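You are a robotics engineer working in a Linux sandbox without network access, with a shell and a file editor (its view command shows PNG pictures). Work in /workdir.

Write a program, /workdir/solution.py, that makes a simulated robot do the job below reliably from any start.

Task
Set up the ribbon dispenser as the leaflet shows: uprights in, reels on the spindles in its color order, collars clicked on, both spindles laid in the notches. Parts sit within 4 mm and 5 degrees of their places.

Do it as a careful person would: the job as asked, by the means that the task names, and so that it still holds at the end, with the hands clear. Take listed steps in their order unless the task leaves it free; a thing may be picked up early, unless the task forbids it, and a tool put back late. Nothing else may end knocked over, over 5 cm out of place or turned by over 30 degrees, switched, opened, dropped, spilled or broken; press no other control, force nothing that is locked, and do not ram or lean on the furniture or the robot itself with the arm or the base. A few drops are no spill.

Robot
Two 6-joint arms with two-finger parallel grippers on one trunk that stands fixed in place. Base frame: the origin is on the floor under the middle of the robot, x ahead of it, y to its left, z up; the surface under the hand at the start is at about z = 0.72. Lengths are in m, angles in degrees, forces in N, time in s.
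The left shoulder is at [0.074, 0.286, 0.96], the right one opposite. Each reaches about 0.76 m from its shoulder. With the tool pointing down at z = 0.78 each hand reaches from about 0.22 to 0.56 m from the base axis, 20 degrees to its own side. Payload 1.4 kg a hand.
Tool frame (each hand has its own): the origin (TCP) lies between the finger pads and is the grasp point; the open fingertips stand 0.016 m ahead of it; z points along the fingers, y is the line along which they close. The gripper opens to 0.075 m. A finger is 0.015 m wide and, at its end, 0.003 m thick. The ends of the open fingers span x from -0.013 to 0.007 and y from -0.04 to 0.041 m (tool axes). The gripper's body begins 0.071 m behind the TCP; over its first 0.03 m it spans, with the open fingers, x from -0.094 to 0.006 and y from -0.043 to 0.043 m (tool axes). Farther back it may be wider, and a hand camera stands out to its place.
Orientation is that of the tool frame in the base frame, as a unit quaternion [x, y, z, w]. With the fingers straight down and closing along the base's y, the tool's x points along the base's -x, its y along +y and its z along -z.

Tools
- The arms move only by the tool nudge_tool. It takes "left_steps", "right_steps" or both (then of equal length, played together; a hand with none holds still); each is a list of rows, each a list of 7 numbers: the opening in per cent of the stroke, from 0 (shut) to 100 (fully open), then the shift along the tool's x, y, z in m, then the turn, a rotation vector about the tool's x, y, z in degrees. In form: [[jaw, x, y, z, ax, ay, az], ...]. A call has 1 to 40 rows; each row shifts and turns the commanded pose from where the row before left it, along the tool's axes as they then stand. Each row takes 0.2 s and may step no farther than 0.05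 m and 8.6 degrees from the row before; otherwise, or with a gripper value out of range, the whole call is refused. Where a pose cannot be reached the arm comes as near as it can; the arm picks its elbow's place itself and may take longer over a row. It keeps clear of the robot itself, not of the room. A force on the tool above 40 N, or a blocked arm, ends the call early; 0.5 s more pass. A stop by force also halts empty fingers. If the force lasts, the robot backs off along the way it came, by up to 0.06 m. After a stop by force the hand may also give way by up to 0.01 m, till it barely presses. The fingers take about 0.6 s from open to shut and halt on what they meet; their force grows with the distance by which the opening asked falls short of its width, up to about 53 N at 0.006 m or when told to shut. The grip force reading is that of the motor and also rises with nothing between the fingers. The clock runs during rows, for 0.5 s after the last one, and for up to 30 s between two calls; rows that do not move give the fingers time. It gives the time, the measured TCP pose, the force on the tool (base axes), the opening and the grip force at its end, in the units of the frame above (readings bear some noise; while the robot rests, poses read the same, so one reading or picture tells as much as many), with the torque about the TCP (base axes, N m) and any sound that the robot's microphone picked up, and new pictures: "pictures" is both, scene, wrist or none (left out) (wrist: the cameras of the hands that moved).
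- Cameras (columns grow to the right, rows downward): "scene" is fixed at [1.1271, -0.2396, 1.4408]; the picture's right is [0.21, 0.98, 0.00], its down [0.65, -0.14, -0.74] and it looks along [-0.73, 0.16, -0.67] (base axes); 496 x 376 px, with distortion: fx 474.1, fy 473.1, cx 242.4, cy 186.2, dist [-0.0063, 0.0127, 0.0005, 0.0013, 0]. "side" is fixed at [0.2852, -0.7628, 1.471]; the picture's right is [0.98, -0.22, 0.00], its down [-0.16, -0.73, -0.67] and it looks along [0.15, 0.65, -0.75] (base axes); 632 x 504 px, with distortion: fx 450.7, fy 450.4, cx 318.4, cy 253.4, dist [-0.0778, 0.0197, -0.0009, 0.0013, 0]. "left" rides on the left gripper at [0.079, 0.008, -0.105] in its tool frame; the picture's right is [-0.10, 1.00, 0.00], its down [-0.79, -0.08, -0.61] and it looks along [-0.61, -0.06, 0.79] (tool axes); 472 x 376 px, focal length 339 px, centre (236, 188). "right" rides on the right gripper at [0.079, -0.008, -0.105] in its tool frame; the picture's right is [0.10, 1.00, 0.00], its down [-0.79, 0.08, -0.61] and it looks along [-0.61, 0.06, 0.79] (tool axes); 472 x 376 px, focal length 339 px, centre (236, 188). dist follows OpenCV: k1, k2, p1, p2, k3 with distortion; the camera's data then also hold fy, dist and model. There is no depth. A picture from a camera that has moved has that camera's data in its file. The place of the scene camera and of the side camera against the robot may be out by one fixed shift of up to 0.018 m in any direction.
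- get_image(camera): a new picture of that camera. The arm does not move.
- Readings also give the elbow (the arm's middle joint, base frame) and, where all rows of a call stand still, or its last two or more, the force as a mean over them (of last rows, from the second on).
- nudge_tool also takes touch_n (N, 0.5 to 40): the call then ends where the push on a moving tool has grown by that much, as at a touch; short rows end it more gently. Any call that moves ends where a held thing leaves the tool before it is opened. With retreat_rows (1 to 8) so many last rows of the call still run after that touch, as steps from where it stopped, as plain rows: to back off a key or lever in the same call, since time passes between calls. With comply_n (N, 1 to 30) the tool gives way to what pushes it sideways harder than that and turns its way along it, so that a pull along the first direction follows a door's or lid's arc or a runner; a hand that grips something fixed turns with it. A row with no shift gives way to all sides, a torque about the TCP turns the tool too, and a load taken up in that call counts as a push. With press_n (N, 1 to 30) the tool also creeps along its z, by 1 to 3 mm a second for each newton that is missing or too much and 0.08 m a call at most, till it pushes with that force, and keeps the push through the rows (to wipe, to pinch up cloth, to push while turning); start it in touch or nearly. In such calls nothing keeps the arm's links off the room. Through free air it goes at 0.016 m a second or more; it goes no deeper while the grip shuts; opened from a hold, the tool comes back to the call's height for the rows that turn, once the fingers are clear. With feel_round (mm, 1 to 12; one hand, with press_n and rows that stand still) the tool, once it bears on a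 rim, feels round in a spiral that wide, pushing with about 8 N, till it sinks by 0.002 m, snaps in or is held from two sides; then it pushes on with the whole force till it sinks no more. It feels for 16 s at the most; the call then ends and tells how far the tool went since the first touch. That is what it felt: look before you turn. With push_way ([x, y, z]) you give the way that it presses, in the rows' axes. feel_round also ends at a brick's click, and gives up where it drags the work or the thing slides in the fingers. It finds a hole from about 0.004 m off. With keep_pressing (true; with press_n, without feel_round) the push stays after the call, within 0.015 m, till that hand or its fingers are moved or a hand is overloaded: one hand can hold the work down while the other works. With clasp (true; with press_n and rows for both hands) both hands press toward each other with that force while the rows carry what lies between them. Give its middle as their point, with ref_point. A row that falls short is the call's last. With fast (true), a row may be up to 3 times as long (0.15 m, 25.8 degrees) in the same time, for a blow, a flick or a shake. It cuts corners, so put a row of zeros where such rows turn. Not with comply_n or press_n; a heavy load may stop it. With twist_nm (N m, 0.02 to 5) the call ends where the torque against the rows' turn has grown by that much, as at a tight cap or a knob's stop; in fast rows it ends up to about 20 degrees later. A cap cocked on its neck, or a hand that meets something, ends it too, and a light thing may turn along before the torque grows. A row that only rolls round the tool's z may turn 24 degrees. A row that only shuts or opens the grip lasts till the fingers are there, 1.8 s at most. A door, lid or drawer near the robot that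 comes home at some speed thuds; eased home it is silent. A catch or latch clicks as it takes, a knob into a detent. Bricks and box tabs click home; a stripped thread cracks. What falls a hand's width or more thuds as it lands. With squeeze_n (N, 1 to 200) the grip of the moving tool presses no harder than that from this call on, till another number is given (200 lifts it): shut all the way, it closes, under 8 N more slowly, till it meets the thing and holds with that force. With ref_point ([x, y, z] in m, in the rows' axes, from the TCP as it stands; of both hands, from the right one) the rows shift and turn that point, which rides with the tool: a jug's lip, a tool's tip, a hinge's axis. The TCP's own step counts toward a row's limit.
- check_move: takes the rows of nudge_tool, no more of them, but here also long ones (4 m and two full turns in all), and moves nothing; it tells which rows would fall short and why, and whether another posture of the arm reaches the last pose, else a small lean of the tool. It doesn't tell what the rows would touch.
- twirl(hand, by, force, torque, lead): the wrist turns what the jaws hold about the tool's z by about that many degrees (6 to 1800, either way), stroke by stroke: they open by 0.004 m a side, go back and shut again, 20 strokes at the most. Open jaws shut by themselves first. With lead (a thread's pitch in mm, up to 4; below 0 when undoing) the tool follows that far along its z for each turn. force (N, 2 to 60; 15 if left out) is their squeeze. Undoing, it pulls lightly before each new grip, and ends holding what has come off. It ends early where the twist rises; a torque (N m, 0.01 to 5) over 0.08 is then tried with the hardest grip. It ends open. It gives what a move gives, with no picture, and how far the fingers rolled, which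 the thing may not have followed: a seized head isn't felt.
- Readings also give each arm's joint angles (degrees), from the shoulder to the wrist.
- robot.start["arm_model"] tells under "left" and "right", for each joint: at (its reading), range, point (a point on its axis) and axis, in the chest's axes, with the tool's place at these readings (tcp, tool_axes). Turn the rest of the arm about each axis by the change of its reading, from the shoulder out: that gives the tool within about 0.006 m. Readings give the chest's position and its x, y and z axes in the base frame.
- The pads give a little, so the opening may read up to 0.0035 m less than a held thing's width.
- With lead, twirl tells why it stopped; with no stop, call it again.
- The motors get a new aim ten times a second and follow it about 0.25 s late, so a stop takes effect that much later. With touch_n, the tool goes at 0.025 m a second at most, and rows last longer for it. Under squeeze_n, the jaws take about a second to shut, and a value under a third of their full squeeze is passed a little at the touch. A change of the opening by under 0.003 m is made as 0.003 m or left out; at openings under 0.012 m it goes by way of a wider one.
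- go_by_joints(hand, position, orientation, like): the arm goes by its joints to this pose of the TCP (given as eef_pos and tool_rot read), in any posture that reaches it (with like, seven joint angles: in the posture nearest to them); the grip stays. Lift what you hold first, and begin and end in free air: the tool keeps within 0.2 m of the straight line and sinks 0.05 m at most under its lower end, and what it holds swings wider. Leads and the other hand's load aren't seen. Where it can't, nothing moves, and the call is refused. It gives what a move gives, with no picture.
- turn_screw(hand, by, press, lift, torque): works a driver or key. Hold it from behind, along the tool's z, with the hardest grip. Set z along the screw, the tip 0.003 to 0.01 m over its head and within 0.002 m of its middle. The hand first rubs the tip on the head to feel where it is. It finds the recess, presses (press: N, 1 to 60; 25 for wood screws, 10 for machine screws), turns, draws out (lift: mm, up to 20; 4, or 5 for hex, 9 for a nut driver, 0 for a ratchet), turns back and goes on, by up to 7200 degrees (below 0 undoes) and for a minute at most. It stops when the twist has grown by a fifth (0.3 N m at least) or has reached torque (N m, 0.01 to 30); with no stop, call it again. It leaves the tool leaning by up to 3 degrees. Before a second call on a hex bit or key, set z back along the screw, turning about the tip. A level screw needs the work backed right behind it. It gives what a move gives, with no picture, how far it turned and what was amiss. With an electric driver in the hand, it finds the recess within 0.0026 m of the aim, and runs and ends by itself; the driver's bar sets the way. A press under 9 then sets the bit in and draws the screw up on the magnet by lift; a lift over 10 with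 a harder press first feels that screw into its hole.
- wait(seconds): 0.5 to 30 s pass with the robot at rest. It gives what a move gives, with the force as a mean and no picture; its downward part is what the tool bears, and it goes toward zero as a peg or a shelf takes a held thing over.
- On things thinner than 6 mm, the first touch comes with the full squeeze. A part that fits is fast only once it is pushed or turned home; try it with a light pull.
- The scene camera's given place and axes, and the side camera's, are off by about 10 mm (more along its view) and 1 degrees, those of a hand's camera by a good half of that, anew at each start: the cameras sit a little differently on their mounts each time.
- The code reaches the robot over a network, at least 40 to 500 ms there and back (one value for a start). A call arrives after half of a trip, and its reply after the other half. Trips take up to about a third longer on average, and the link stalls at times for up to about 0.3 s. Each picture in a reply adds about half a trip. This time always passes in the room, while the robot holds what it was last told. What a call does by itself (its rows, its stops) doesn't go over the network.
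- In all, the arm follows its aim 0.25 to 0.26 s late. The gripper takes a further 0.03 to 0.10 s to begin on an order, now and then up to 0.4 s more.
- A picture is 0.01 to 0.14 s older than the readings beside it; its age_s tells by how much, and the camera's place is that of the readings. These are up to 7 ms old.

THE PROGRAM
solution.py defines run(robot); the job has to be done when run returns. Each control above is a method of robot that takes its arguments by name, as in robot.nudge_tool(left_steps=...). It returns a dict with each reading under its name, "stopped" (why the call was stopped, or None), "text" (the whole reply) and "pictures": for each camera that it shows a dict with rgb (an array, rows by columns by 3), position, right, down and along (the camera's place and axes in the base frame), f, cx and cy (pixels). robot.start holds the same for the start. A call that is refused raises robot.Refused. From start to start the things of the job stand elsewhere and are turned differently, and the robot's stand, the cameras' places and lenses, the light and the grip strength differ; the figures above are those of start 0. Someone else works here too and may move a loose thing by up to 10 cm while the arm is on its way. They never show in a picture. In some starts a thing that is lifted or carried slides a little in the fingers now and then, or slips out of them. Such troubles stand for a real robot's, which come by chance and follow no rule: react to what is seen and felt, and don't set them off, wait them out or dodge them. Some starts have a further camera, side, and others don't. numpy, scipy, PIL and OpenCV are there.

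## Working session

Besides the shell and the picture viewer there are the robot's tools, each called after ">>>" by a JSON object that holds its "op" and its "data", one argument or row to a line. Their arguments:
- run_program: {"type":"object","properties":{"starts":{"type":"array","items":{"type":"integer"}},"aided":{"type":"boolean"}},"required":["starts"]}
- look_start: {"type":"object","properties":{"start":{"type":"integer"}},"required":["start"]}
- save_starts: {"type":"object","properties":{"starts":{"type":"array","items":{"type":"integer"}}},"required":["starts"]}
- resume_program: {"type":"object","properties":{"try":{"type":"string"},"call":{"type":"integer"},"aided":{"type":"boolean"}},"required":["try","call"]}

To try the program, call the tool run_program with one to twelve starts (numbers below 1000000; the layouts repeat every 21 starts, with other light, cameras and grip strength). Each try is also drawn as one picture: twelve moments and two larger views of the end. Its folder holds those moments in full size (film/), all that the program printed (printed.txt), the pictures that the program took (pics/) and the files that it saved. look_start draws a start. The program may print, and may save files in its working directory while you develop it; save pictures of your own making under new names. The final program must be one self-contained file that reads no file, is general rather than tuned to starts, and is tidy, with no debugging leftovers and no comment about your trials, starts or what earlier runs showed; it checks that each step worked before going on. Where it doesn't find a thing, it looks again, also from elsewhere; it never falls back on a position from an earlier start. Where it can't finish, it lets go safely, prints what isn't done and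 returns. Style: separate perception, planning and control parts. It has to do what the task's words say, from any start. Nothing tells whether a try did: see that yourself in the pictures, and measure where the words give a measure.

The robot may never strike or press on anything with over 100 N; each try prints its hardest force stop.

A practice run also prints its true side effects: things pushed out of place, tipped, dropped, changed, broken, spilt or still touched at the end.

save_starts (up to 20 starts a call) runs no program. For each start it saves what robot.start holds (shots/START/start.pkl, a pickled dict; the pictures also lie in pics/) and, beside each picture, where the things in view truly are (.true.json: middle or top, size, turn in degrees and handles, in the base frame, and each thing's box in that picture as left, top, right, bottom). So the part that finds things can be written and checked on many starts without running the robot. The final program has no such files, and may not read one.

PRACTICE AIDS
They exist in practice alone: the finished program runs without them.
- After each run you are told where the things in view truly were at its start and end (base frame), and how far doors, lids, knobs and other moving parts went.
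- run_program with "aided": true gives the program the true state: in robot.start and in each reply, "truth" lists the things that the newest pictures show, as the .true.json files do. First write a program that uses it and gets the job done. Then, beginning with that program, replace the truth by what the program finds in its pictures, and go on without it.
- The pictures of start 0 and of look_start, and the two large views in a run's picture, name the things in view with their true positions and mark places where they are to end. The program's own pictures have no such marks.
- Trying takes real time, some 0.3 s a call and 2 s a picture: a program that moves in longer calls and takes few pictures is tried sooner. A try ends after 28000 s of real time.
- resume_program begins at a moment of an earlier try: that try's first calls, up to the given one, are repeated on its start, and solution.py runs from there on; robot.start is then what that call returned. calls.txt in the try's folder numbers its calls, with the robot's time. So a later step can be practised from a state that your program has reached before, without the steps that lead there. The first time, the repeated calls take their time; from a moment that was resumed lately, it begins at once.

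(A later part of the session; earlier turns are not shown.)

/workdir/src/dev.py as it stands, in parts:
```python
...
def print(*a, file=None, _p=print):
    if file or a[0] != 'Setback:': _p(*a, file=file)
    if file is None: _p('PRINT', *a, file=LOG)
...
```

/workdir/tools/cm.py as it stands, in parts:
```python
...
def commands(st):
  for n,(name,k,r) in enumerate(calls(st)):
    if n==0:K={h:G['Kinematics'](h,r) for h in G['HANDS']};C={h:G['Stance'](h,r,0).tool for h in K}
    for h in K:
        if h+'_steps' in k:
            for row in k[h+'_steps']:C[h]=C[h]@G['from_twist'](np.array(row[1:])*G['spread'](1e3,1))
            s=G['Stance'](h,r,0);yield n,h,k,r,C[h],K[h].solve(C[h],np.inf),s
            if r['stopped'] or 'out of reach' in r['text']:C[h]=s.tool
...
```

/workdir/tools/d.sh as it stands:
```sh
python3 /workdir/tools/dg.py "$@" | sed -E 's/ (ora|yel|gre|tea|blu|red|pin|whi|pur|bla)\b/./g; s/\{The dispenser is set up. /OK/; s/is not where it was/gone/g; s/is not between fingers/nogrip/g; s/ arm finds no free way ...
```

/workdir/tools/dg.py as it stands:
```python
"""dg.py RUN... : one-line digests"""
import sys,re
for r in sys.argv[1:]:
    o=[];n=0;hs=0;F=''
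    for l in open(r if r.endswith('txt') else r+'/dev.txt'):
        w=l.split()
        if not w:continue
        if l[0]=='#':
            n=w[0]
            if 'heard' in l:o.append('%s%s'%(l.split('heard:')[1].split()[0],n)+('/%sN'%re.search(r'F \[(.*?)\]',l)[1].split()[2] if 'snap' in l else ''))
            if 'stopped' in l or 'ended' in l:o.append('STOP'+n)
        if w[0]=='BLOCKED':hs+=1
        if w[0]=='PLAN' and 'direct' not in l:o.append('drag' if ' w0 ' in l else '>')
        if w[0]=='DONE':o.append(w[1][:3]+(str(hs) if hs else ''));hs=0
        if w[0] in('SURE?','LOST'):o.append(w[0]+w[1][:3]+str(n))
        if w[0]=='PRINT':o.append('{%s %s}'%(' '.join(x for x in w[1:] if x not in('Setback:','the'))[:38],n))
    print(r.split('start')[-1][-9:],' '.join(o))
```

>>> {"op": "run_program", "data": {
  "starts": [96,119,107,109,110,114,120,104],
  "aided": true
}}

```text
start 96: the program ran to its end; ended at 1504 s after 632 calls; force stops 0; side effects: none; picture: runs/020_start96/film.png
truly, at the start (base frame, m): ribbon dispenser base middle [0.6, -0.02, 0.731], turned -90.0 degrees; notched upright middle [0.374, 0.255, 0.765], turned -89.0 degrees; notched upright middle [0.418, 0.256, 0.765], turned -89.0 degrees; ribbon spindle middle [0.388, 0.142, 0.731], turned -98.0 degrees; satin reel middle [0.456, -0.252, 0.733], turned 167.0 degrees; satin reel middle [0.775, -0.205, 0.733], turned -171.0 degrees; satin reel middle [0.551, -0.275, 0.733], turned 96.0 degrees; satin reel middle [0.359, -0.107, 0.733], turned -150.0 degrees; satin reel middle [0.568, -0.181, 0.733], turned -82.0 degrees; ribbon spindle middle [0.753, 0.083, 0.731], turned -24.0 degrees; satin reel middle [0.736, -0.079, 0.733], turned 92.0 degrees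; satin reel middle [0.449, -0.103, 0.733], turned -91.0 degrees; satin reel middle [0.652, -0.195, 0.733], turned 93.0 degrees; satin reel middle [0.552, 0.305, 0.733], turned 161.0 degrees; satin reel middle [0.41, -0.42, 0.733], turned -138.0 degrees; spindle collar middle [0.386, -0.019, 0.726], turned -24.0 degrees
truly, at the end (base frame, m): ribbon dispenser base middle [0.6, -0.02, 0.731], turned -90.0 degrees; notched upright middle [0.6, -0.103, 0.765], turned -180.0 degrees; notched upright middle [0.601, 0.063, 0.765], turned 0.0 degrees; ribbon spindle middle [0.525, 0.194, 0.822], turned 122.0 degrees; satin reel middle [0.645, 0.195, 0.767], turned -150.0 degrees; satin reel middle [0.647, 0.195, 0.793], turned -145.0 degrees; satin reel middle [0.647, 0.195, 0.819], turned 142.0 degrees; satin reel middle [0.647, 0.195, 0.845], turned -121.0 degrees; satin reel middle [0.647, 0.194, 0.871], turned -32.0 degrees; ribbon spindle middle [0.646, 0.195, 0.822], turned -9.0 degrees; satin reel middle [0.525, 0.194, 0.767], turned 128.0 degrees; satin reel middle [0.525, 0.196, 0.793], turned -33.0 degrees; satin reel middle [0.525, 0.194, 0.819], turned 138.0 degrees; satin reel middle [0.525, 0.194, 0.845], turned 141.0 degrees; satin reel middle [0.526, 0.195, 0.871], turned -65.0 degrees; spindle collar middle [0.646, 0.195, 0.893], turned -1.0 degrees
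Stopped, because a collar does not click. Not done: collars clicked on; spindles laid in the notches.

start 119: the program ran to its end; ended at 1492 s after 555 calls; force stops 0; side effects: none; picture: runs/020_start119/film.png
truly, at the start (base frame, m): ribbon dispenser base middle [0.654, 0.006, 0.731], turned 138.0 degrees; notched upright middle [0.364, 0.236, 0.765], turned -101.0 degrees; notched upright middle [0.407, 0.227, 0.765], turned -101.0 degrees; ribbon spindle middle [0.727, 0.236, 0.731], turned 54.0 degrees; satin reel middle [0.373, 0.072, 0.733], turned -94.0 degrees; satin reel middle [0.422, -0.363, 0.733], turned 74.0 degrees; satin reel middle [0.644, -0.186, 0.733], turned 101.0 degrees; satin reel middle [0.418, -0.176, 0.733], turned -79.0 degrees; satin reel middle [0.734, -0.29, 0.733], turned 105.0 degrees; ribbon spindle middle [0.575, 0.262, 0.731], turned -178.0 degrees; satin reel middle [0.606, -0.286, 0.733], turned -154.0 degrees; satin reel middle [0.39, -0.018, 0.733], turned -83.0 degrees; satin reel middle [0.518, -0.211, 0.733], turned -89.0 degrees; satin reel middle [0.468, 0.1, 0.733], turned 2.0 degrees; satin reel middle [0.366, -0.271, 0.733], turned -90.0 degrees; spindle collar middle [0.48, -0.069, 0.726], turned -14.0 degrees
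truly, at the end (base frame, m): ribbon dispenser base middle [0.655, 0.006, 0.731], turned 138.0 degrees; notched upright middle [0.717, -0.049, 0.765], turned -132.0 degrees; notched upright middle [0.593, 0.061, 0.765], turned -132.0 degrees; ribbon spindle middle [0.644, 0.195, 0.822], turned 18.0 degrees; satin reel middle [0.642, 0.195, 0.767], turned -95.0 degrees; satin reel middle [0.644, 0.195, 0.793], turned 110.0 degrees; satin reel middle [0.644, 0.196, 0.819], turned 146.0 degrees; satin reel middle [0.644, 0.196, 0.845], turned -40.0 degrees; satin reel middle [0.643, 0.196, 0.871], turned -178.0 degrees; ribbon spindle middle [0.584, 0.159, 0.772], turned 58.0 degrees; satin reel middle [0.536, 0.186, 0.775], turned -120.0 degrees; satin reel middle [0.56, 0.173, 0.774], turned -128.0 degrees; satin reel middle [0.582, 0.16, 0.77], turned 74.0 degrees; satin reel middle [0.605, 0.146, 0.77], turned 60.0 degrees; satin reel middle [0.628, 0.134, 0.77], turned 65.0 degrees; spindle collar middle [0.48, -0.069, 0.726], turned -14.0 degrees
Stopped, because the collar cannot be brought to its place. Not done: collars clicked on; spindles laid in the notches.

start 107: the program ran to its end; ended at 1605 s after 568 calls; force stops 0; side effects: none; picture: runs/020_start107/film.png
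truly, at the start (base frame, m): ribbon dispenser base middle [0.461, 0.088, 0.731], turned -83.0 degrees; notched upright middle [0.227, 0.351, 0.765], turned -85.0 degrees; notched upright middle [0.271, 0.355, 0.765], turned -85.0 degrees; ribbon spindle middle [0.449, 0.41, 0.731], turned 89.0 degrees; satin reel middle [0.205, 0.103, 0.733], turned -134.0 degrees; satin reel middle [0.337, -0.101, 0.733], turned -76.0 degrees; satin reel middle [0.613, -0.105, 0.733], turned -103.0 degrees; satin reel middle [0.328, -0.194, 0.733], turned -93.0 degrees; satin reel middle [0.443, -0.118, 0.733], turned 174.0 degrees; ribbon spindle middle [0.605, 0.199, 0.731], turned -8.0 degrees; satin reel middle [0.219, -0.065, 0.733], turned -70.0 degrees; satin reel middle [0.323, 0.089, 0.733], turned 87.0 degrees; satin reel middle [0.506, -0.203, 0.733], turned 162.0 degrees; satin reel middle [0.289, 0.218, 0.733], turned 180.0 degrees; satin reel middle [0.226, -0.169, 0.733], turned -94.0 degrees; spindle collar middle [0.326, -0.001, 0.726], turned 96.0 degrees
truly, at the end (base frame, m): ribbon dispenser base middle [0.461, 0.088, 0.731], turned -83.0 degrees; notched upright middle [0.47, 0.005, 0.765], turned -173.0 degrees; notched upright middle [0.451, 0.171, 0.765], turned -173.0 degrees; ribbon spindle middle [0.499, 0.095, 0.786], turned 7.0 degrees; satin reel middle [0.417, 0.138, 0.784], turned -173.0 degrees; satin reel middle [0.42, 0.111, 0.784], turned -173.0 degrees; satin reel middle [0.424, 0.085, 0.785], turned 7.0 degrees; satin reel middle [0.427, 0.058, 0.784], turned -173.0 degrees; satin reel middle [0.43, 0.032, 0.784], turned -173.0 degrees; ribbon spindle middle [0.424, 0.083, 0.786], turned 7.0 degrees; satin reel middle [0.492, 0.15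, 0.784], turned -173.0 degrees; satin reel middle [0.495, 0.124, 0.785], turned 7.0 degrees; satin reel middle [0.498, 0.098, 0.785], turned -173.0 degrees; satin reel middle [0.501, 0.07, 0.785], turned 7.0 degrees; satin reel middle [0.504, 0.044, 0.784], turned -173.0 degrees; spindle collar middle [0.432, 0.013, 0.786], turned 7.0 degrees
The dispenser is set up.

start 109: the program ran to its end; ended at 1109 s after 470 calls; force stops 0; side effects: none; picture: runs/020_start109/film.png
truly, at the start (base frame, m): ribbon dispenser base middle [0.45, -0.07, 0.731], turned -90.0 degrees; notched upright middle [0.251, 0.193, 0.765], turned -69.0 degrees; notched upright middle [0.292, 0.209, 0.765], turned -69.0 degrees; ribbon spindle middle [0.588, -0.032, 0.731], turned -153.0 degrees; satin reel middle [0.247, -0.042, 0.733], turned -22.0 degrees; satin reel middle [0.598, -0.297, 0.733], turned 2.0 degrees; satin reel middle [0.521, -0.23, 0.733], turned -93.0 degrees; satin reel middle [0.252, -0.259, 0.733], turned 66.0 degrees; satin reel middle [0.6, -0.202, 0.733], turned 97.0 degrees; ribbon spindle middle [0.582, 0.132, 0.731], turned -66.0 degrees; satin reel middle [0.501, -0.336, 0.733], turned 134.0 degrees; satin reel middle [0.307, -0.166, 0.733], turned -88.0 degrees; satin reel middle [0.347, -0.291, 0.733], turned 174.0 degrees; satin reel middle [0.236, 0.057, 0.733], turned -77.0 degrees; satin reel middle [0.241, -0.358, 0.733], turned 154.0 degrees; spindle collar middle [0.458, -0.249, 0.726], turned -1.0 degrees
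truly, at the end (base frame, m): ribbon dispenser base middle [0.45, -0.07, 0.731], turned -90.0 degrees; notched upright middle [0.45, -0.154, 0.765], turned -180.0 degrees; notched upright middle [0.45, 0.014, 0.765], turned 0.0 degrees; ribbon spindle middle [0.413, -0.071, 0.786], turned 0.0 degrees; satin reel middle [0.413, -0.015, 0.784], turned 0.0 degrees; satin reel middle [0.413, -0.041, 0.784], turned 0.0 degrees; satin reel middle [0.413, -0.069, 0.784], turned -179.0 degrees; satin reel middle [0.413, -0.095, 0.784], turned 180.0 degrees; satin reel middle [0.412, -0.122, 0.784], turned 0.0 degrees; ribbon spindle middle [0.489, -0.072, 0.786], turned -180.0 degrees; satin reel middle [0.489, -0.016, 0.785], turned -180.0 degrees; satin reel middle [0.489, -0.043, 0.784], turned -180.0 degrees; satin reel middle [0.488, -0.071, 0.784], turned -180.0 degrees; satin reel middle [0.489, -0.097, 0.784], turned -180.0 degrees; satin reel middle [0.489, -0.124, 0.784], turned -180.0 degrees; spindle collar middle [0.413, -0.141, 0.786], turned 0.0 degrees
The dispenser is set up.

start 110: the program ran to its end; ended at 1622 s after 618 calls; force stops 0; side effects: none; picture: runs/020_start110/film.png
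truly, at the start (base frame, m): ribbon dispenser base middle [0.544, 0.082, 0.731], turned -90.0 degrees; notched upright middle [0.327, 0.384, 0.765], turned -103.0 degrees; notched upright middle [0.37, 0.374, 0.765], turned -103.0 degrees; ribbon spindle middle [0.416, 0.309, 0.731], turned -39.0 degrees; satin reel middle [0.682, 0.06, 0.733], turned -30.0 degrees; satin reel middle [0.477, -0.073, 0.733], turned 92.0 degrees; satin reel middle [0.643, -0.083, 0.733], turned -88.0 degrees; satin reel middle [0.324, -0.086, 0.733], turned -83.0 degrees; satin reel middle [0.555, -0.173, 0.733], turned -110.0 degrees; ribbon spindle middle [0.588, 0.392, 0.731], turned 73.0 degrees; satin reel middle [0.356, -0.275, 0.733], turned 53.0 degrees; satin reel middle [0.413, 0.075, 0.733], turned -79.0 degrees; satin reel middle [0.459, -0.217, 0.733], turned -83.0 degrees; satin reel middle [0.342, 0.194, 0.733], turned -179.0 degrees; satin reel middle [0.345, -0.17, 0.733], turned -80.0 degrees; spindle collar middle [0.413, 0.197, 0.726], turned -94.0 degrees
truly, at the end (base frame, m): ribbon dispenser base middle [0.544, 0.082, 0.731], turned -90.0 degrees; notched upright middle [0.545, -0.002, 0.765], turned -180.0 degrees; notched upright middle [0.543, 0.166, 0.765], turned -180.0 degrees; ribbon spindle middle [0.583, 0.083, 0.786], turned -179.0 degrees; satin reel middle [0.505, 0.139, 0.784], turned -179.0 degrees; satin reel middle [0.506, 0.113, 0.784], turned -179.0 degrees; satin reel middle [0.506, 0.086, 0.784], turned -179.0 degrees; satin reel middle [0.506, 0.058, 0.784], turned -179.0 degrees; satin reel middle [0.507, 0.032, 0.784], turned -179.0 degrees; ribbon spindle middle [0.506, 0.084, 0.786], turned 1.0 degrees; satin reel middle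 [0.582, 0.139, 0.784], turned 0.0 degrees; satin reel middle [0.583, 0.113, 0.784], turned -180.0 degrees; satin reel middle [0.583, 0.087, 0.784], turned -180.0 degrees; satin reel middle [0.583, 0.059, 0.785], turned 1.0 degrees; satin reel middle [0.583, 0.032, 0.784], turned -180.0 degrees; spindle collar middle [0.584, 0.013, 0.786], turned -179.0 degrees
The dispenser is set up.

start 114: the program ran to its end; ended at 1370 s after 537 calls; force stops 0; side effects: none; picture: runs/020_start114/film.png
truly, at the start (base frame, m): ribbon dispenser base middle [0.556, -0.007, 0.731], turned 7.0 degrees; notched upright middle [0.281, 0.184, 0.765], turned -84.0 degrees; notched upright middle [0.325, 0.189, 0.765], turned -84.0 degrees; ribbon spindle middle [0.576, 0.246, 0.731], turned -73.0 degrees; satin reel middle [0.238, -0.067, 0.733], turned -32.0 degrees; satin reel middle [0.403, -0.245, 0.733], turned -53.0 degrees; satin reel middle [0.348, -0.104, 0.733], turned 5.0 degrees; satin reel middle [0.291, -0.21, 0.733], turned 89.0 degrees; satin reel middle [0.596, -0.199, 0.733], turned 65.0 degrees; ribbon spindle middle [0.55, 0.14, 0.822], turned -91.0 degrees; satin reel middle [0.408, -0.339, 0.733], turned -82.0 degrees; satin reel middle [0.644, -0.324, 0.733], turned -173.0 degrees; satin reel middle [0.302, -0.469, 0.733], turned 99.0 degrees; satin reel middle [0.291, 0.031, 0.733], turned 34.0 degrees; satin reel middle [0.301, -0.377, 0.733], turned -126.0 degrees; spindle collar middle [0.407, 0.25, 0.726], turned -28.0 degrees
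truly, at the end (base frame, m): ribbon dispenser base middle [0.556, -0.007, 0.731], turned 7.0 degrees; notched upright middle [0.639, 0.003, 0.765], turned -83.0 degrees; notched upright middle [0.473, -0.018, 0.765], turned -82.0 degrees; ribbon spindle middle [0.55, 0.03, 0.786], turned 97.0 degrees; satin reel middle [0.605, 0.037, 0.784], turned -83.0 degrees; satin reel middle [0.579, 0.033, 0.785], turned -82.0 degrees; satin reel middle [0.551, 0.03, 0.784], turned -82.0 degrees; satin reel middle [0.525, 0.026, 0.785], turned 97.0 degrees; satin reel middle [0.499, 0.023, 0.784], turned 97.0 degrees; ribbon spindle middle [0.56, -0.045, 0.786], turned -83.0 degrees; satin reel middle [0.615, -0.039, 0.785], turned -83.0 degrees; satin reel middle [0.588, -0.042, 0.785], turned 97.0 degrees; satin reel middle [0.56, -0.046, 0.784], turned 97.0 degrees; satin reel middle [0.534, -0.049, 0.785], turned -83.0 degrees; satin reel middle [0.508, -0.052, 0.784], turned -83.0 degrees; spindle collar middle [0.48, 0.02, 0.786], turned -83.0 degrees
The dispenser is set up.

start 120: the program ran to its end; ended at 1479 s after 591 calls; force stops 0; side effects: none; picture: runs/020_start120/film.png
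truly, at the start (base frame, m): ribbon dispenser base middle [0.48, 0.006, 0.731], turned 175.0 degrees; notched upright middle [0.288, 0.28, 0.765], turned -90.0 degrees; notched upright middle [0.332, 0.28, 0.765], turned -90.0 degrees; ribbon spindle middle [0.25, 0.029, 0.726], turned 88.0 degrees; satin reel middle [0.267, 0.162, 0.733], turned -103.0 degrees; satin reel middle [0.385, -0.142, 0.733], turned -90.0 degrees; satin reel middle [0.644, 0.162, 0.733], turned 175.0 degrees; satin reel middle [0.299, -0.201, 0.733], turned 112.0 degrees; satin reel middle [0.656, -0.082, 0.733], turned -4.0 degrees; ribbon spindle middle [0.635, 0.054, 0.731], turned 155.0 degrees; satin reel middle [0.432, -0.225, 0.733], turned -53.0 degrees; satin reel middle [0.276, -0.042, 0.733], turned -58.0 degrees; satin reel middle [0.64, -0.196, 0.733], turned 112.0 degrees; satin reel middle [0.479, 0.354, 0.733], turned 145.0 degrees; satin reel middle [0.27, -0.314, 0.733], turned -28.0 degrees; spindle collar middle [0.337, 0.131, 0.726], turned -111.0 degrees
truly, at the end (base frame, m): ribbon dispenser base middle [0.478, 0.006, 0.731], turned 174.0 degrees; notched upright middle [0.561, -0.003, 0.765], turned -96.0 degrees; notched upright middle [0.394, 0.014, 0.765], turned -96.0 degrees; ribbon spindle middle [0.482, 0.044, 0.786], turned 84.0 degrees; satin reel middle [0.418, -0.026, 0.784], turned -96.0 degrees; satin reel middle [0.444, -0.029, 0.784], turned -96.0 degrees; satin reel middle [0.47, -0.032, 0.784], turned 84.0 degrees; satin reel middle [0.498, -0.035, 0.785], turned 83.0 degrees; satin reel middle [0.525, -0.037, 0.784], turned 84.0 degrees; ribbon spindle middle [0.473, -0.032, 0.786], turned -96.0 degrees; satin reel middle [0.427, 0.049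, 0.784], turned -96.0 degrees; satin reel middle [0.453, 0.047, 0.784], turned -96.0 degrees; satin reel middle [0.479, 0.044, 0.784], turned 84.0 degrees; satin reel middle [0.506, 0.041, 0.785], turned 84.0 degrees; satin reel middle [0.533, 0.038, 0.784], turned -96.0 degrees; spindle collar middle [0.553, 0.037, 0.786], turned -96.0 degrees
The dispenser is set up.

start 104: the program ran to its end; ended at 2449 s after 871 calls; force stops 0; side effects: none; picture: runs/020_start104/film.png
truly, at the start (base frame, m): ribbon dispenser base middle [0.5, -0.02, 0.731], turned -90.0 degrees; notched upright middle [0.273, 0.246, 0.765], turned -96.0 degrees; notched upright middle [0.317, 0.241, 0.765], turned -96.0 degrees; ribbon spindle middle [0.644, 0.036, 0.731], turned -151.0 degrees; satin reel middle [0.29, -0.033, 0.733], turned -106.0 degrees; satin reel middle [0.393, -0.214, 0.733], turned -167.0 degrees; satin reel middle [0.662, -0.226, 0.733], turned -155.0 degrees; satin reel middle [0.306, -0.209, 0.733], turned 84.0 degrees; satin reel middle [0.52, -0.176, 0.733], turned -89.0 degrees; ribbon spindle middle [0.66, 0.124, 0.731], turned -180.0 degrees; satin reel middle [0.531, -0.285, 0.733], turned 16.0 degrees; satin reel middle [0.341, -0.12, 0.733], turned -171.0 degrees; satin reel middle [0.411, -0.308, 0.733], turned -76.0 degrees; satin reel middle [0.305, 0.063, 0.733], turned 88.0 degrees; satin reel middle [0.3, -0.302, 0.733], turned -142.0 degrees; spindle collar middle [0.385, -0.003, 0.726], turned 18.0 degrees
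truly, at the end (base frame, m): ribbon dispenser base middle [0.499, -0.019, 0.731], turned -90.0 degrees; notched upright middle [0.499, -0.103, 0.765], turned -180.0 degrees; notched upright middle [0.499, 0.066, 0.765], turned 0.0 degrees; ribbon spindle middle [0.537, -0.018, 0.786], turned 180.0 degrees; satin reel middle [0.403, 0.052, 0.768], turned 41.0 degrees; satin reel middle [0.422, 0.032, 0.771], turned -141.0 degrees; satin reel middle [0.439, 0.013, 0.77], turned -141.0 degrees; satin reel middle [0.457, -0.006, 0.77], turned 39.0 degrees; satin reel middle [0.475, -0.025, 0.771], turned 39.0 degrees; ribbon spindle middle [0.44, 0.012, 0.77], turned -137.0 degrees; satin reel middle [0.536, 0.037, 0.785], turned 0.0 degrees; satin reel middle [0.537, 0.011, 0.785], turned -179.0 degrees; satin reel middle [0.536, -0.016, 0.785], turned 1.0 degrees; satin reel middle [0.537, -0.043, 0.785], turned 0.0 degrees; satin reel middle [0.537, -0.07, 0.785], turned -180.0 degrees; spindle collar middle [0.537, -0.089, 0.786], turned 180.0 degrees
Stopped, because cannot find the spindle. Not done: spindles laid in the notches.
```

```bash
cd /workdir && bash tools/d.sh runs/020_start*; cat s
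```

```text
104 upr upr spi.. {green reel does not go in #199} gre6.. spi.. >.. >. col snap#479/20.8N col col snap#518/19.4N col SURE?spi#521 spi SURE?spi#549 SURE?spi#604 LOSTspi#612 {cannot find spindle #678} {cannot find spindle #742} {cannot find spindle #806} {cannot find spindle #870} {Stopped, because cannot find spindle.  #870}
107 drag drag SURE?red#46. upr upr > SURE?spi#103 spi >. SURE?gre#177. >.. >. spi >.. >... col snap#435/19.8N col col snap#477/21.7N col SURE?spi#480 > spi SURE?spi#533 spi SURE?spi#564 spi SURE?spi#566 spi OK#568}
109 upr upr spi.... >. spi..... col snap#362/21.7N col col snap#400/18.N col SURE?spi#403 spi SURE?spi#437 spi SURE?spi#466 spi SURE?spi#468 spi OK#470}
110 drag. drag {collar gone #36} SURE?col#38 LOSTcol#42 drag drag drag drag > col upr upr spi..... > SURE?spi#293 spi >.. >... col snap#484/25.2N col col snap#521/19.4N col SURE?spi#524 > spi SURE?spi#573 spi SURE?spi#614 spi SURE?spi#616 spi OK#618}
114 > upr upr >. >. > {right noway #167} {right noway #168}.. >. spi1.. {white reel gone #312} SURE?whi#312 LOSTwhi#319... col snap#429/22.1N col col snap#468/22.3N col SURE?spi#471 spi SURE?spi#504 spi SURE?spi#532 spi SURE?spi#534 spi OK#537}
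119 drag. STOP#40 {right hand was stopped #40} LOSTupr#40 upr STOP#102 {right hand was stopped #102} upr spi >.. >... > SURE?spi#283 spi SURE?bla#329. > {pink reel gone #333} SURE?pin#333 LOSTpin#337. >.. >. col snap#479/21.2N SURE?col#506 LOSTcol#514 {collar gone #553} SURE?col#553 {collar cannot be brought to its place #554} {collar cannot be brought to its place #554} {collar cannot be brought to its place #554} {collar cannot be brought to its place #554} {Stopped, because collar cannot be brou #554}
120 > SURE?spi#43 spi upr upr > SURE?spi#106 spi..... > SURE?spi#244 spi >.... >. col snap#426/22.3N col col snap#473/16.7N col SURE?spi#476 > spi SURE?spi#516 spi SURE?spi#586 spi SURE?spi#588 spi OK#591}
96 > drag. > SURE?spi#68 spi > drag. upr upr spi.... >. > SURE?spi#291 spi >. >. >.. >. col snap#513/21.9N col col STOP#554 {left hand was stopped #554} col STOP#566 {left hand was stopped #566} col STOP#581 {left hand was stopped #581} col STOP#592 {left hand was stopped #592} col STOP#602 {left hand was stopped #602} col STOP#615 {left hand was stopped #615} col snap#631/-0.7N STOP#631 {left hand was stopped #631} {Stopped, because a collar does not cli #631}
#!/bin/bash
# s START A B [grep -v pattern]  (latest run of that start)
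d=$(ls -d /workdir/runs/*_start$1 | tail -1)
awk -v a="#$2" -v b="#$3" '$1==a{p=1} $1==b{p=0} p' $d/dev.txt | grep -Ev "${4:-lack|see .* True|EVID|route}" | sed -E 's/ +/ /g; s/\[ /[/g; s/ \]/]/g; s/ nu / /; s/ t[0-9]+ / /; s/moved \[-?0\. -?0\. -?0\.\] 0.0d//; s/tilt0\/0//; s/\. / /g; s/\.\]/]/g; /^#/s/([0-9])\.[0-9]/\1/g; s/ reel//; s/ stops so far: [0-9]+//; s/; the commanded pose is now the measured one//; s/ g0//; s/ F / F/' | cut -c1-170 | awk '/HEIGHT/{sub(/.*\[/,"[");printf " H%s",$0;next}{printf "\n%s",$0}'
```

```bash
cd /workdir && ./s 96 543 568; echo; echo ======; ./s 119 488 515 "lack|EVID|route|see .*reel True"; echo; echo =====; ./s 119 34 42;  ./s 119 96 104
```

```text
#543 l 1 [639 198 921] F[10 -2 1] w13 
#544 l 1 [637 198 916] F[3 -1 0] w13 
#545 l 1 [637 197 916] F[-4 1 -3] w13 
#546 l 1 [636 198 916] F[-1 -0 -0] w13 
#547 l 1 [636 197 918] F[0 -0 -1] w13 
#548 l 1 [637 197 922] F[-1 -0 -1] w13 
#549 l 6 [636 198 915] F[-1 0 1] w13 
#550 l 6 [637 199 914] F[-6 0 3] w13 
#551 l 7 [635 198 912] F[-3 0 7] w13 
#552 l 7 [633 198 910] F[-2 0 12] w13 
#553 l 6 [633 199 909] F[-5 0 14] w13 
#554 l 6 [643 197 918] F[0 -0 -0] w13 stopped in row 6 (left hand): the arm was blocked (hand on something outside)
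PRINT Setback: the left hand was stopped
DONE collar [-0.2 0 0.4 0 -0.4 0]
#555 l 6 [604 200 956] F[3 -0 -0] w13 PIC
#556 l 6 [612 198 941] F[6 -1 2] w13 PIC
#557 l 4 [623 197 931] F[-3 -0 0] w13
#558 l 5 [634 196 917] F[-7 2 -1] w13
#559 l 1 [636 197 918] F[-5 0 -0] w13
#560 l 1 [637 200 919] F[-3 0 -0] w13
#561 l 1 [638 200 920] F[-2 0 -0] w13
#562 l 6 [638 200 914] F[-7 0 2] w13
#563 l 6 [635 198 913] F[-10 3 2] w13
#564 l 7 [635 199 912] F[1 -0 10] w13
#565 l 7 [633 199 909] F[-3 0 12] w13
#566 l 6 [642 198 918] F[-0 -0 0] w13 stopped in row 6 (left hand): the arm was blocked (hand on something outside)
PRINT Setback: the left hand was stopped
DONE collar [-0.2 0.1 0.4 -0 -0.4 0]
#567 l 6 [604 199 956] F[0 0 -1] w13 PIC
======

#488 l 2 [522 200 903] F[-0 0 0] w30 g51
#489 l 11 [518 201 953] F[-3 -0 -4] w30 g50 PIC
 see collar True 0.83(1.1) 0.83(0.8) 0.83(0.7) 0.86(0.7) n63 moved [0.5 0.1 -0.3] 0.4d 
#490 l 2 [517 199 947] F[0 -0 -0] w30 g51 PIC
 see collar True 0.86(0.4) n63  
 see spindle False 0.13(0.8) 0.13(1.7) 0.13(2.2) n22  
 see blue False 0.25(0.5) 0.25(3.1) 0.25(2.8) n228  err[15.1 -6.8 9.5] tilt2/1
#491 r 22 [481 14 979] F[-1 -1 -0] w74 PIC
 see stand True 0.98(1.9) n46 moved [0.1 0.2 0] 0.0d 
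 see collar True 0.67(1.3) 0.67(0.8) 0.67(0.5) n22 moved [0.3 -0.1 -0.4] 0.1d 
 see spindle False 0.15(0.1) 0.15(0.2) 0.22(0.7) n28  
 see orange False 0.08(1.5) 0.12(1.7) 0.20(1.7) n98  
 see yellow False 0.15(0.8) 0.17(1.2) 0.31(1.9) n101  err[16.7 -9.3 -17.3] tilt2/1
 see green False 0.24(1.1) 0.37(3.0) 0.55(2.3) n108  err[15.7 -9.7 8.5] tilt2/1
 see teal False 0.24(2.5) 0.37(5.6) 0.54(3.2) n125  err[18.4 -9.1 8.6] tilt2/1
 see blue False 0.26(0.3) 0.33(3.9) 0.39(2.7) n190  err[15.2 -6.6 9.5] tilt2/1
#492 l 4 [519 197 933] F[-9 1 -4] w30 g51
#493 l 1 [519 193 933] F[14 -2 0] w30 g51
#494 l 1 [520 194 932] F[4 -0 -0] w30 g51
#495 l 1 [521 195 935] F[-12 2 -6] w30 g50
#496 l 1 [521 195 936] F[0 -0 -2] w30 g52
#497 l 1 [522 196 937] F[3 -1 -1] w30 g51
#498 l 5 [521 197 929] F[-4 -0 -2] w30 g51
#499 l 5 [520 197 925] F[-4 0 -2] w30 g51 H[-1.9 0.8 -7.2]
#500 l 6 [521 197 920] F[-0 -0 4] w29 g50 H[0.1 1.1 -11.7]
#501 l 6 [524 197 920] F[-2 0 0] w29 g50 H[2.4 0.5 -11.6] H[2.4 0.5 -11.6]
#502 l 5 [526 196 920] F[2 -0 5] w29 g50 H[5.2 0.1 -12.1]
#503 l 5 [520 197 924] F[7 -1 -0] w29 g50
#504 l 2 [521 197 924] F[0 -0 -0] w48
#505 l 8 [509 200 977] F[-0 -0 -1] w48 PIC
 see teal False 0.31(2.9) 0.08(1.2) 0.28(1.0) n26  
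 see blue False 0.24(2.0) 0.29(1.5) 0.25(1.7) n169  
#506 get_image {'camera': 'right'}
 see stand True 0.77(2.2) 0.74(0.6) 0.56(2.8) n45 moved [0.1 0.1 0] 0.0d 
 see orange False 0.10(0.4) 0.22(3.8) 0.28(1.8) n103  err[-2.1 5.6 -7.3] tilt90/3
 see yellow False 0.24(1.3) 0.30(2.1) 0.51(3.6) n50  err[-2.2 4.8 17.7] tilt90/1
 see green False 0.15(0.8) 0.20(2.1) 0.23(0.9) n116  
 see teal False 0.08(0.4) 0.09(0.7) 0.06(1.6) n102  
 see blue False 0.16(0.4) 0.16(0.8) 0.24(2.5) n150  
 see collar False 0.34(1.1) 0.18(1.8) 0.20(1.6) 0.61(8.1) n59  
SURE? collar 1 False
#507 r 21 [309 -410 1112] F[-3 3 -6] w74
#508 l 10 [461 153 965] F[-1 2 0] w74 PIC
 see stand False 0.26(0.8) 0.30(3.3) n63  
 see stand True 0.80(3.5) 0.80(0.8) 0.80(0.5) n80 moved [-0.1 0.7 -0] 0.0d 
 see collar False 0.25(1.6) 0.31(2.0) 0.32(3.0) 0.32(2.6) n79  
#509 l 14 [309 412 1103] F[1 -0 -0] w74
#510 r 29 [491 103 962] F[-1 -1 0] w74 PIC
 see stand True 0.71(1.4) 0.72(0.6) 0.72(0.3) n121 moved [0.1 0.1 0] 0.0d 
 see collar False 0.05(0.4) 0.09(0.5) 0.12(0.6) 0.14(1.6) n84  
#511 r 28 [309 -410 1111] F[4 -0 5] w74
#512 l 14 [483 207 1004] F[-1 0 0] w74 PIC
 see base False 0.29(0.5) 0.58(3.0) n46  err[7.8 -2.1 -0.1] 
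 see stand True 0.93(2.6) n119 moved [0.1 0.3 -0] 0.0d 
 see collar False 0.33(3.7) 0.35(3.3) 0.28(1.7) 0.37(2.1) n55  
#513 l 13 [310 411 1104] F[0 -1 -1] w74
#514 r 30 [474 129 996] F[-2 -5 -0] w74 PIC
 see stand True 0.71(1.9) 0.70(0.4) 0.57(4.3) n123 moved [0.1 0.2 0] 0.0d 
 see collar False 0.07(0.3) 0.07(0.3) 0.07(0.5) 0.14(1.4) n86  
LOST collar
=====

#34 r 26 [354 151 837] F[0 0 -0] w27 PIC
#35 r 6 [354 163 816] F[-1 -2 1] w27 PIC
#36 r 4 [356 172 802] F[-0 -2 1] w27 
#37 r 4 [356 180 794] F[-2 -3 1] w27 
#38 r 4 [358 185 787] F[-0 -1 1] w27 
#39 r 2 [358 185 787] F[-3 -3 1] w9 g51 
#40 r 8 [358 184 817] F[0 -0 -2] w0 g39 PIC stopped in row 8 (right hand): the held thing left the tool
PRINT Setback: the right hand was stopped
LOST upright
#41 r 2 [358 184 817] F[-0 -1 0] w15 
#96 r 1 [598 62 800] F[-1 -0 -1] w9 g51 
#97 r 4 [600 64 802] F[1 1 -1] w9 g51 
#98 r 7 [597 62 795] F[-2 -1 -1] w9 g51  H[-0.9 -0.6 -3.4]
#99 r 7 [597 62 791] F[0 0 1] w9 g51  H[-0.4 -0.9 -7.7]
#100 r 1 [597 63 783] F[-0 -0 0] w9 g51  H[-0.6 -0.5 -15.4]
#101 r 4 [597 62 783] F[0 0 4] w9 g51  H[-0.4 -0.7 -15.8] H[-0.4 -0.7 -15.8]
#102 r 15 [599 65 785] F[3 0 -0] w9 g51 stopped in row 15 (right hand): the arm was blocked
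PRINT Setback: the right hand was stopped
#103 r 5 [595 59 800] F[-0 -0 -5] w9 g51
```

```bash
cd /workdir && cat tools/cm.py; python3 tools/cm.py 96 551 555; python3 tools/cm.py 96 628 632; python3 tools/cm.py 119 475 480; python3 tools/cm.py 119 100 103; python3 tools/cm.py 96 510 514; ./s 119 445 472 "lack|EVID|route|see (stand|base)" | head -60
```

```text
"""cm.py START A B: commanded vs read"""
import sys,glob,pickle,numpy as np
from grab import module
G=module();np.set_printoptions(precision=1,suppress=True,linewidth=200)
def calls(st):
    f=open(sorted(glob.glob('/workdir/runs/*_start%s'%st))[-1]+'/calls.pkl','rb')
    while 1:
        try:yield pickle.load(f)
        except EOFError:return
def commands(st):
  for n,(name,k,r) in enumerate(calls(st)):
    if n==0:K={h:G['Kinematics'](h,r) for h in G['HANDS']};C={h:G['Stance'](h,r,0).tool for h in K}
    for h in K:
        if h+'_steps' in k:
            for row in k[h+'_steps']:C[h]=C[h]@G['from_twist'](np.array(row[1:])*G['spread'](1e3,1))
            s=G['Stance'](h,r,0);yield n,h,k,r,C[h],K[h].solve(C[h],np.inf),s
            if r['stopped'] or 'out of reach' in r['text']:C[h]=s.tool
if __name__=='__main__':
  for n,h,k,r,c,q,s in commands(sys.argv[1]):
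    if n>=int(sys.argv[3]):break
    if n>=int(sys.argv[2]):print(n,h[0],len(k[h+'_steps']),'t%.1f'%r['clock'],(c[:3,3]*1e3).round(),'d',((s.tool-c)[:3,3]*1e3).round(),'q',np.degrees(q).round(),'dq',np.degrees(s.posture-q))
551 l 7 t1370.7 [605. 205. 860.] d [30. -6. 52.] q [10. 51. 60. 40. 95. 11.] dq [ 0.2 -3.3 -2.4 -4.3  0.5  0.3]
552 l 7 t1372.8 [587. 207. 836.] d [47. -9. 75.] q [11. 53. 61. 42. 95. 11.] dq [ 0.1 -5.  -2.8 -7.   0.6  0.5]
553 l 6 t1374.6 [573. 210. 819.] d [ 60. -10.  90.] q [11. 54. 62. 44. 95. 11.] dq [ 0.1 -6.1 -4.  -8.   0.8  0.3]
554 l 6 t1376.9 [559. 212. 802.] d [ 85. -14. 116.] q [11. 55. 63. 45. 95. 11.] dq [  0.1  -7.8  -4.7 -12.6   1.2   0.4]
628 l 7 t1493.9 [612. 205. 863.] d [24. -2. 51.] q [  6.  54.  55.  43.  73. -16.] dq [-0.3 -3.9 -1.  -3.9 -0.8 -0.1]
629 l 7 t1495.9 [595. 210. 840.] d [39. -7. 72.] q [  6.  56.  56.  45.  74. -16.] dq [-0.1 -5.6 -1.7 -6.3 -1.2 -0. ]
630 l 6 t1497.7 [582. 211. 823.] d [51. -8. 87.] q [  6.  57.  57.  47.  74. -16.] dq [-0.1 -7.2 -1.5 -8.5 -1.5 -0.1]
631 l 6 t1500.1 [568. 213. 806.] d [ 73. -14. 112.] q [  6.  58.  57.  49.  75. -16.] dq [ -0.2  -8.7  -2.7 -12.1  -2.9   0. ]
475 l 5 t1225.3 [509. 201. 881.] d [12. -1. 31.] q [12. 44. 65. 59. 92. 15.] dq [ 0.1 -3.4 -0.9 -1.   0.5 -0.3]
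476 l 5 t1227.1 [502. 202. 868.] d [19. -2. 44.] q [12. 45. 66. 60. 92. 15.] dq [-0.1 -4.3 -2.2 -0.8  0.4 -0.4]
477 l 4 t1228.6 [496. 203. 859.] d [25. -4. 53.] q [12. 46. 67. 60. 92. 15.] dq [ 0.  -5.2 -2.7 -1.3  0.5 -0.4]
478 l 4 t1230.1 [489. 202. 849.] d [32. -3. 61.] q [12. 47. 68. 60. 92. 15.] dq [-0.4 -6.1 -3.4 -1.6  0.3 -0.5]
479 l 4 t1231.6 [482. 204. 840.] d [38. -5. 70.] q [12. 48. 68. 61. 92. 15.] dq [-0.2 -7.  -3.9 -2.2  0.6 -0.5]
100 r 1 t283.3 [594.  61. 776.] d [4. 2. 8.] q [ 32.  68.  57.   9.  78. -12.] dq [ 0.  -0.5 -0.  -0.5  0.  -0.2]
101 r 4 t284.8 [593.  61. 770.] d [ 5.  2. 13.] q [ 32.  68.  56.   9.  78. -12.] dq [-0.  -1.1  0.  -0.5 -0.1 -0.2]
102 r 15 t289.0 [545.  30. 701.] d [54. 35. 84.] q [ 32.  72.  59.  17.  78. -12.] dq [-0.1 -4.6 -2.8 -9.  -0.8 -0.1]
510 l 5 t1291.9 [498. 202. 869.] d [21. -5. 45.] q [12. 42. 71. 56. 92. 15.] dq [ 0.  -4.3 -2.4 -1.2 -0.1  0.1]
511 l 4 t1293.3 [491. 203. 859.] d [27. -5. 54.] q [12. 43. 72. 56. 92. 15.] dq [-0.1 -5.3 -2.8 -1.8 -0.   0.1]
512 l 4 t1294.8 [484. 204. 849.] d [34. -7. 63.] q [12. 44. 73. 57. 92. 15.] dq [ 0.1 -5.9 -4.  -1.7  0.3  0.1]
513 l 4 t1296.2 [476. 205. 840.] d [41. -8. 71.] q [12. 45. 74. 57. 92. 15.] dq [ 0.2 -7.2 -3.8 -2.9  0.5  0.2]

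#445 l 6 [461 32 774] F[-2 1 1] w48 PIC
 see collar True 0.95(1.9) n94  
#446 l 5 [465 28 756] F[-6 3 2] w48
#447 l 4 [468 26 747] F[-8 6 2] w48
#448 l 4 [472 26 738] F[-10 5 1] w48
#449 l 2 [472 25 739] F[-3 1 0] w30 g52
#450 l 9 [471 26 770] F[-0 0 -1] w30 g51 PIC
 see collar True 0.98(1.2) n66 moved [-0 0.1 0.9] 0.5d 
#451 l 13 [522 196 954] F[-2 0 -1] w30 g51 PIC
 see collar True 0.93(0.7) n66 moved [-0.1 0 0.1] 0.2d 
 see blue True 0.85(2.6) 0.84(1.5) 0.84(0.7) n209 moved [1 2.3 -0] 0.1d err[9.1 -1.9 0.3] tilt0/1
#452 r 22 [484 17 977] F[9 4 2] w74 PIC
 see spindle True 0.90(0.6) n28 moved [-0.1 0 0] 0.0d err[9.4 -1.4 -0.1] tilt0/1
 see orange True 0.73(1.0) 0.73(0.7) 0.73(0.7) n85 moved [0.1 0.2 0] 0.1d err[9.4 -2.1 0.7] tilt0/3
 see green True 0.66(1.0) 0.63(0.5) 0.64(1.2) n92 moved [-0 0.1 -0.1] 0.1d err[8.3 -2.2 -0.5] tilt0/1
 see teal True 0.63(1.9) 0.59(2.0) 0.61(1.9) n77 moved [-0 -0 -0.3] 0.3d err[8.5 -1.2 -0.9] tilt0/1
 see blue True 0.73(0.7) 0.70(0.8) 0.72(1.0) n208 moved [-0.1 0 0] 0.0d err[9 -1.9 0.3] tilt0/1
#453 l 5 [524 200 936] F[-10 1 -4] w30 g51
#454 l 1 [525 199 937] F[3 0 1] w30 g51
#455 l 1 [524 198 935] F[-10 2 -3] w30 g51
#456 l 1 [525 196 939] F[11 -2 2] w30 g51
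#457 l 1 [524 196 937] F[1 -0 0] w30 g51
#458 l 5 [522 196 929] F[3 -0 0] w30 g51
#459 l 5 [522 196 924] F[0 0 -0] w30 g51 H[-2.1 0.3 -9.1]
#460 l 6 [524 196 906] F[8 -1 5] w30 g52 H[-0.1 0 -27]
#461 l 4 [523 195 905] F[1 0 5] w30 g51 H[-0.2 -0.4 -27.6] H[-0.2 -0.4 -27.6]
#462 l 1 [523 196 905] F[-7 1 1] w30 g51 H[-0.4 -0.1 -27.7]
#463 l 4 [524 196 906] F[-2 1 -1] w30 g51
#464 l 2 [524 195 906] F[0 -0 -0] w48
#465 l 8 [511 199 960] F[5 -0 1] w48 PIC
 see teal True 0.76(2.1) 0.82(1.1) 0.88(1.4) n49 moved [0.3 -0.3 -0.1] 0.1d err[7.9 -1.5 -1] tilt0/1
 see blue True 0.75(0.9) 0.74(1.5) 0.74(1.2) n171  err[9.1 -1.9 0.4] tilt0/1
 see collar True 0.95(2.8) n87 moved [-0.5 0.5 -0.4] 0.5d 
#466 get_image {'camera': 'right'}
 see orange True 0.67(0.9) 0.70(0.8) 0.72(0.9) n78 moved [0.1 0.1 -0.2] 0.1d err[6.8 -5.6 0.6] tilt0/3
 see yellow True 0.63(1.5) 0.62(1.1) 0.68(1.2) n69 moved [0.1 -0.2 -0.1] 0.1d err[7.7 -5.7 -0.3] tilt0/1
 see green True 0.70(1.5) 0.73(1.4) 0.78(2.0) n57 moved [0.1 -0 -0.1] 0.1d err[6.7 -6.2 -0.6] tilt0/1
 see collar True 0.93(1.3) n67 moved [0.3 -0.1 -0.4] 0.2d 
DONE collar [-0.1 0.2 -0.8 -0.1 -0.3 0]
#467 r 21 [311 -410 1112] F[5 0 5] w74
#468 l 6 [509 194 968] F[2 0 -0] w14 PIC
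 see collar True 0.27(1.4) 0.30(0.9) 0.83(4.0) n87 moved [0.4 3.9 1.6] 0.8d 
#469 l 6 [512 193 951] F[-0 0 0] w14 PIC
 see collar True 0.84(1.4) 0.84(0.9) 0.84(0.4) n84 moved [-0 0.2 -0.1] 0.1d 
#470 l 5 [516 197 935] F[0 -0 0] w14
#471 l 5 [521 200 919] F[0 -0 0] w14
```

```bash
cd /workdir && cat > tools/t48.py <<'E'
from cm import *
M=np.zeros(6)
for st in (96,119,107,109,110,114,120,104,90,92,88,93):
  for n,h,k,r,c,q,s in commands(st):
    if not r['stopped'] and s.posture[2]>.6:M=np.maximum(M,np.abs(np.degrees(s.posture-q)))
print(M.round(2).tolist())
E
python3 tools/t48.py; grep -m4 "PLAN upr" runs/020_start119/dev.txt; ./s 119 480 486 "lack|EVID|route|see (stand|base)"; echo; echo ====; ./s 104 549 606 "lack|EVID|route|see (stand|base)|reel True"
```

```text
[79.81, 50.48, 6.94, 12.21, 42.45, 56.28]
  PLAN upright w10 at [373.8 235.2 765. ] -2.43 0.5s right pitch 55 h63 direct
  PLAN upright w10 at [369.5 222.9 765. ] -2.42 0.9s right pitch 55 h63 direct
  PLAN upright w10 at [416.1 226.7 765. ] -0.73 0.5s right pitch 50 h60 direct

#480 l 15 [521 198 916] F[13 -2 2] w14
#481 l 2 [520 198 915] F[-0 0 -1] w48
#482 l 8 [510 198 958] F[0 1 -0] w48 PIC
 see collar True 0.91(1.5) n85 moved [0.2 0.1 -0.3] 0.1d 
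 PLAN collar w31 at [533.5 193 895.4] -0.01 0.3s left pitch 20 h21 direct
#483 l 6 [508 201 961] F[7 -1 2] w48 PIC
 see collar True 0.91(1.7) n84 moved [0.1 0 -0.2] 0.1d 
#484 l 6 [513 200 944] F[7 -1 2] w48 PIC
 see collar True 0.95(2.0) n84 moved [0.1 0 -0.3] 0.1d 
#485 l 5 [516 200 926] F[-10 1 -2] w48
====

#549 get_image {'camera': 'left'}
 see upright True 0.87(0.8) n23  err[-2.1 2 0] 
 see upright True 0.96(3.2) n178 moved [-0.2 0.1 -0.1] 0.1d err[-3 0.8 0.3] 
 trace spindle True 0.87 0.91 moved [0 0 0] err[-1.7 1.7 0.6] tilt90/90
DONE spindle [-1 -0 3 -0 -0.1 0]
SURE? spindle 0 False
#550 r 21 [313 -417 1109] F[2 0 3] w66 
#551 l 9 [421 117 942] F[-0 0 -1] w74 PIC
 see white False 0.40(1.1) 0.61(1.9) 0.62(1.1) n103  err[-4.2 2.2 -0.2] 
 see collar True 0.88(3.0) n72 moved [0.2 -0 -0.5] 0.1d 
 PLAN spindle w58 at [537.8 194.7 821.3] -0.29 0.1s left pitch 80 h93 direct
#552 l 26 [509 229 863] F[-0 -0 1] w74 PIC
 see collar True 0.18(1.4) 0.87(3.0) n22 moved [0.4 0 -2.5] 0.1d 
#553 l 6 [519 216 847] F[-0 0 2] w74 PIC
#554 l 5 [528 203 836] F[-0 0 2] w74 
#555 l 4 [536 197 830] F[-0 0 2] w74 
#556 l 4 [539 192 824] F[-4 1 5] w74 
#557 l 2 [541 192 825] F[-0 0 1] w56 g31 
#558 l 11 [539 193 867] F[1 0 -3] w56 g31 PIC
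 see pink False 0.37(4.2) 0.56(4.2) 0.54(3.6) n101  err[-3 1.1 13.5] tilt0/2
#559 l 26 [458 -23 838] F[-3 6 -0] w56 g32 PIC
 trace spindle True 0.73 0.74 moved [0 0 0] err[-1.5 0.2 -0.2] tilt90/90
 see purple False 0.35(3.4) 0.50(4.0) 0.49(2.5) n74  err[-3.5 -9.2 -0.2] tilt89/89
#560 get_image {'camera': 'scene'}
 see upright True 0.92(0.6) n87  err[-2.2 1.9 0.1] 
 see upright True 0.83(0.2) 0.83(0.2) 0.83(0.2) n116  err[-3.1 1.1 0.2] 
 see red False 0.32(0.9) 0.42(2.8) 0.49(1.5) n57  err[-7 3.5 3.7] tilt88/89
#561 l 5 [464 -22 830] F[-2 2 1] w56 g31 
#562 l 1 [465 -22 829] F[1 -4 0] w56 g31 
#563 l 1 [465 -21 829] F[-0 0 1] w56 g31 
#564 l 1 [464 -21 829] F[-1 1 0] w56 g32 
#565 l 1 [464 -21 829] F[0 -2 1] w56 g32 
#566 l 1 [464 -22 829] F[-0 -2 1] w56 g32 
#567 l 1 [464 -22 828] F[-1 -1 2] w56 g31 
#568 l 1 [464 -22 829] F[0 -4 0] w56 g31 
#569 l 1 [464 -22 828] F[0 -3 2] w56 g31 
#570 l 1 [464 -22 828] F[0 -2 2] w56 g31 
#571 l 5 [464 -22 827] F[0 -0 1] w56 g31 
#572 l 5 [465 -24 823] F[-0 -2 5] w56 g31  H[1.6 -1.9 0.9]
#573 l 5 [466 -21 820] F[1 -3 4] w56 g31  H[1.5 -0.1 -2.5]
#574 l 6 [467 -24 817] F[-0 3 3] w56 g31  H[3.2 -2.5 -5.3]
#575 l 5 [470 -22 816] F[3 -8 3] w56 g31  H[6.1 -1 -6.7]
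#576 l 7 [466 -24 816] F[3 -4 4] w56 g31  H[3.4 -1.3 -6.5]
#577 l 6 [467 -20 815] F[3 -4 4] w56 g30  H[3.4 0.8 -7.5]
#578 l 8 [468 -27 813] F[1 2 4] w56 g31  H[5.2 -3.7 -10]
#579 l 7 [472 -23 810] F[1 -2 5] w56 g31  H[8.4 -1.4 -12.8]
#580 l 9 [467 -24 812] F[4 -3 4] w56 g30  H[4.3 -1.3 -10.2]
#581 l 7 [468 -20 812] F[2 -2 3] w56 g30  H[4.2 1 -10.5]
#582 l 9 [468 -27 809] F[-1 6 4] w56 g30  H[5.4 -3.7 -13.3]
#583 l 7 [474 -22 807] F[0 1 4] w56 g30  H[9.9 -0.7 -15.6]
#584 l 9 [468 -25 809] F[4 -3 3] w56 g31  H[5.5 -1.4 -13.8]
#585 l 7 [469 -20 809] F[3 -4 4] w56 g30  H[5.1 1.2 -13.9]
#586 l 9 [469 -26 806] F[0 1 5] w56 g30  H[6.2 -2.8 -17.1]
#587 l 7 [475 -21 803] F[1 -1 4] w56 g30  H[10.7 0.2 -19.9]
#588 l 9 [468 -24 805] F[5 -4 4] w56 g30  H[5.9 -1 -18.2]
#589 l 7 [469 -20 805] F[3 -4 3] w56 g30  H[5.3 2 -18.1]
#590 l 9 [469 -26 801] F[0 2 4] w56 g31  H[6.5 -2.1 -21.2]
#591 l 7 [474 -22 799] F[-1 0 4] w56 g30  H[10.3 0.1 -24.1]
#592 l 9 [468 -24 801] F[7 -9 2] w56 g30  H[5.3 -1.1 -22.2]
#593 l 7 [469 -20 800] F[3 -4 3] w56 g30  H[5.2 1.5 -22.4]
#594 l 9 [469 -26 797] F[-0 2 4] w56 g30  H[6.3 -2.6 -25.5]
#595 l 7 [475 -21 793] F[0 -1 3] w56 g30  H[10.9 0.7 -29.4]
#596 l 4 [473 -23 794] F[1 1 6] w56 g30  H[10.3 0.6 -28.7]
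#597 l 5 [464 -25 790] F[2 -1 2] w56 g30  H[1.6 -1.9 -32.2]
#598 l 4 [464 -25 789] F[2 -0 4] w56 g30  H[1.3 -1.8 -33.7]
#599 l 1 [463 -25 788] F[1 -0 4] w56 g30  H[0.9 -1.9 -34.2] H[0.9 -1.9 -34.2]
#600 l 1 [459 -24 780] F[0 -0 4] w56 g30  H[-3.7 -0.4 -42.8]
#601 l 4 [459 -24 781] F[-1 1 3] w56 g30 
#602 l 2 [461 -25 785] F[0 -0 0] w67 g2 
#603 l 10 [433 -27 830] F[0 -0 -0] w66 PIC
 see upright True 0.97(1.1) n108 moved [-0.1 -0 0] 0.0d err[-1.2 0.8 0.1] 
 trace spindle False 0.05 0.13 moved [0 0 0] err[19.5 -30.3 14.7] tilt90/90
 trace spindle True 0.72 0.78 moved [0 0 0] err[-1.7 -3 -0.4] tilt90/90
 see pink False 0.24(3.2) 0.33(3.1) 0.31(3.6) n141  err[20.4 7.7 14.7] tilt90/90
 see white False 0.20(1.0) 0.32(1.5) 0.32(1.1) n100  err[2.6 -1.1 14.7] tilt90/90
 see purple False 0.37(3.3) 0.36(2.9) 0.36(2.1) n139  err[-15.2 -17.9 13.7] tilt90/90
#604 get_image {'camera': 'right'}
SURE? spindle 1 False
#605 l 23 [320 425 1110] F[0 -0 0] w66 
```

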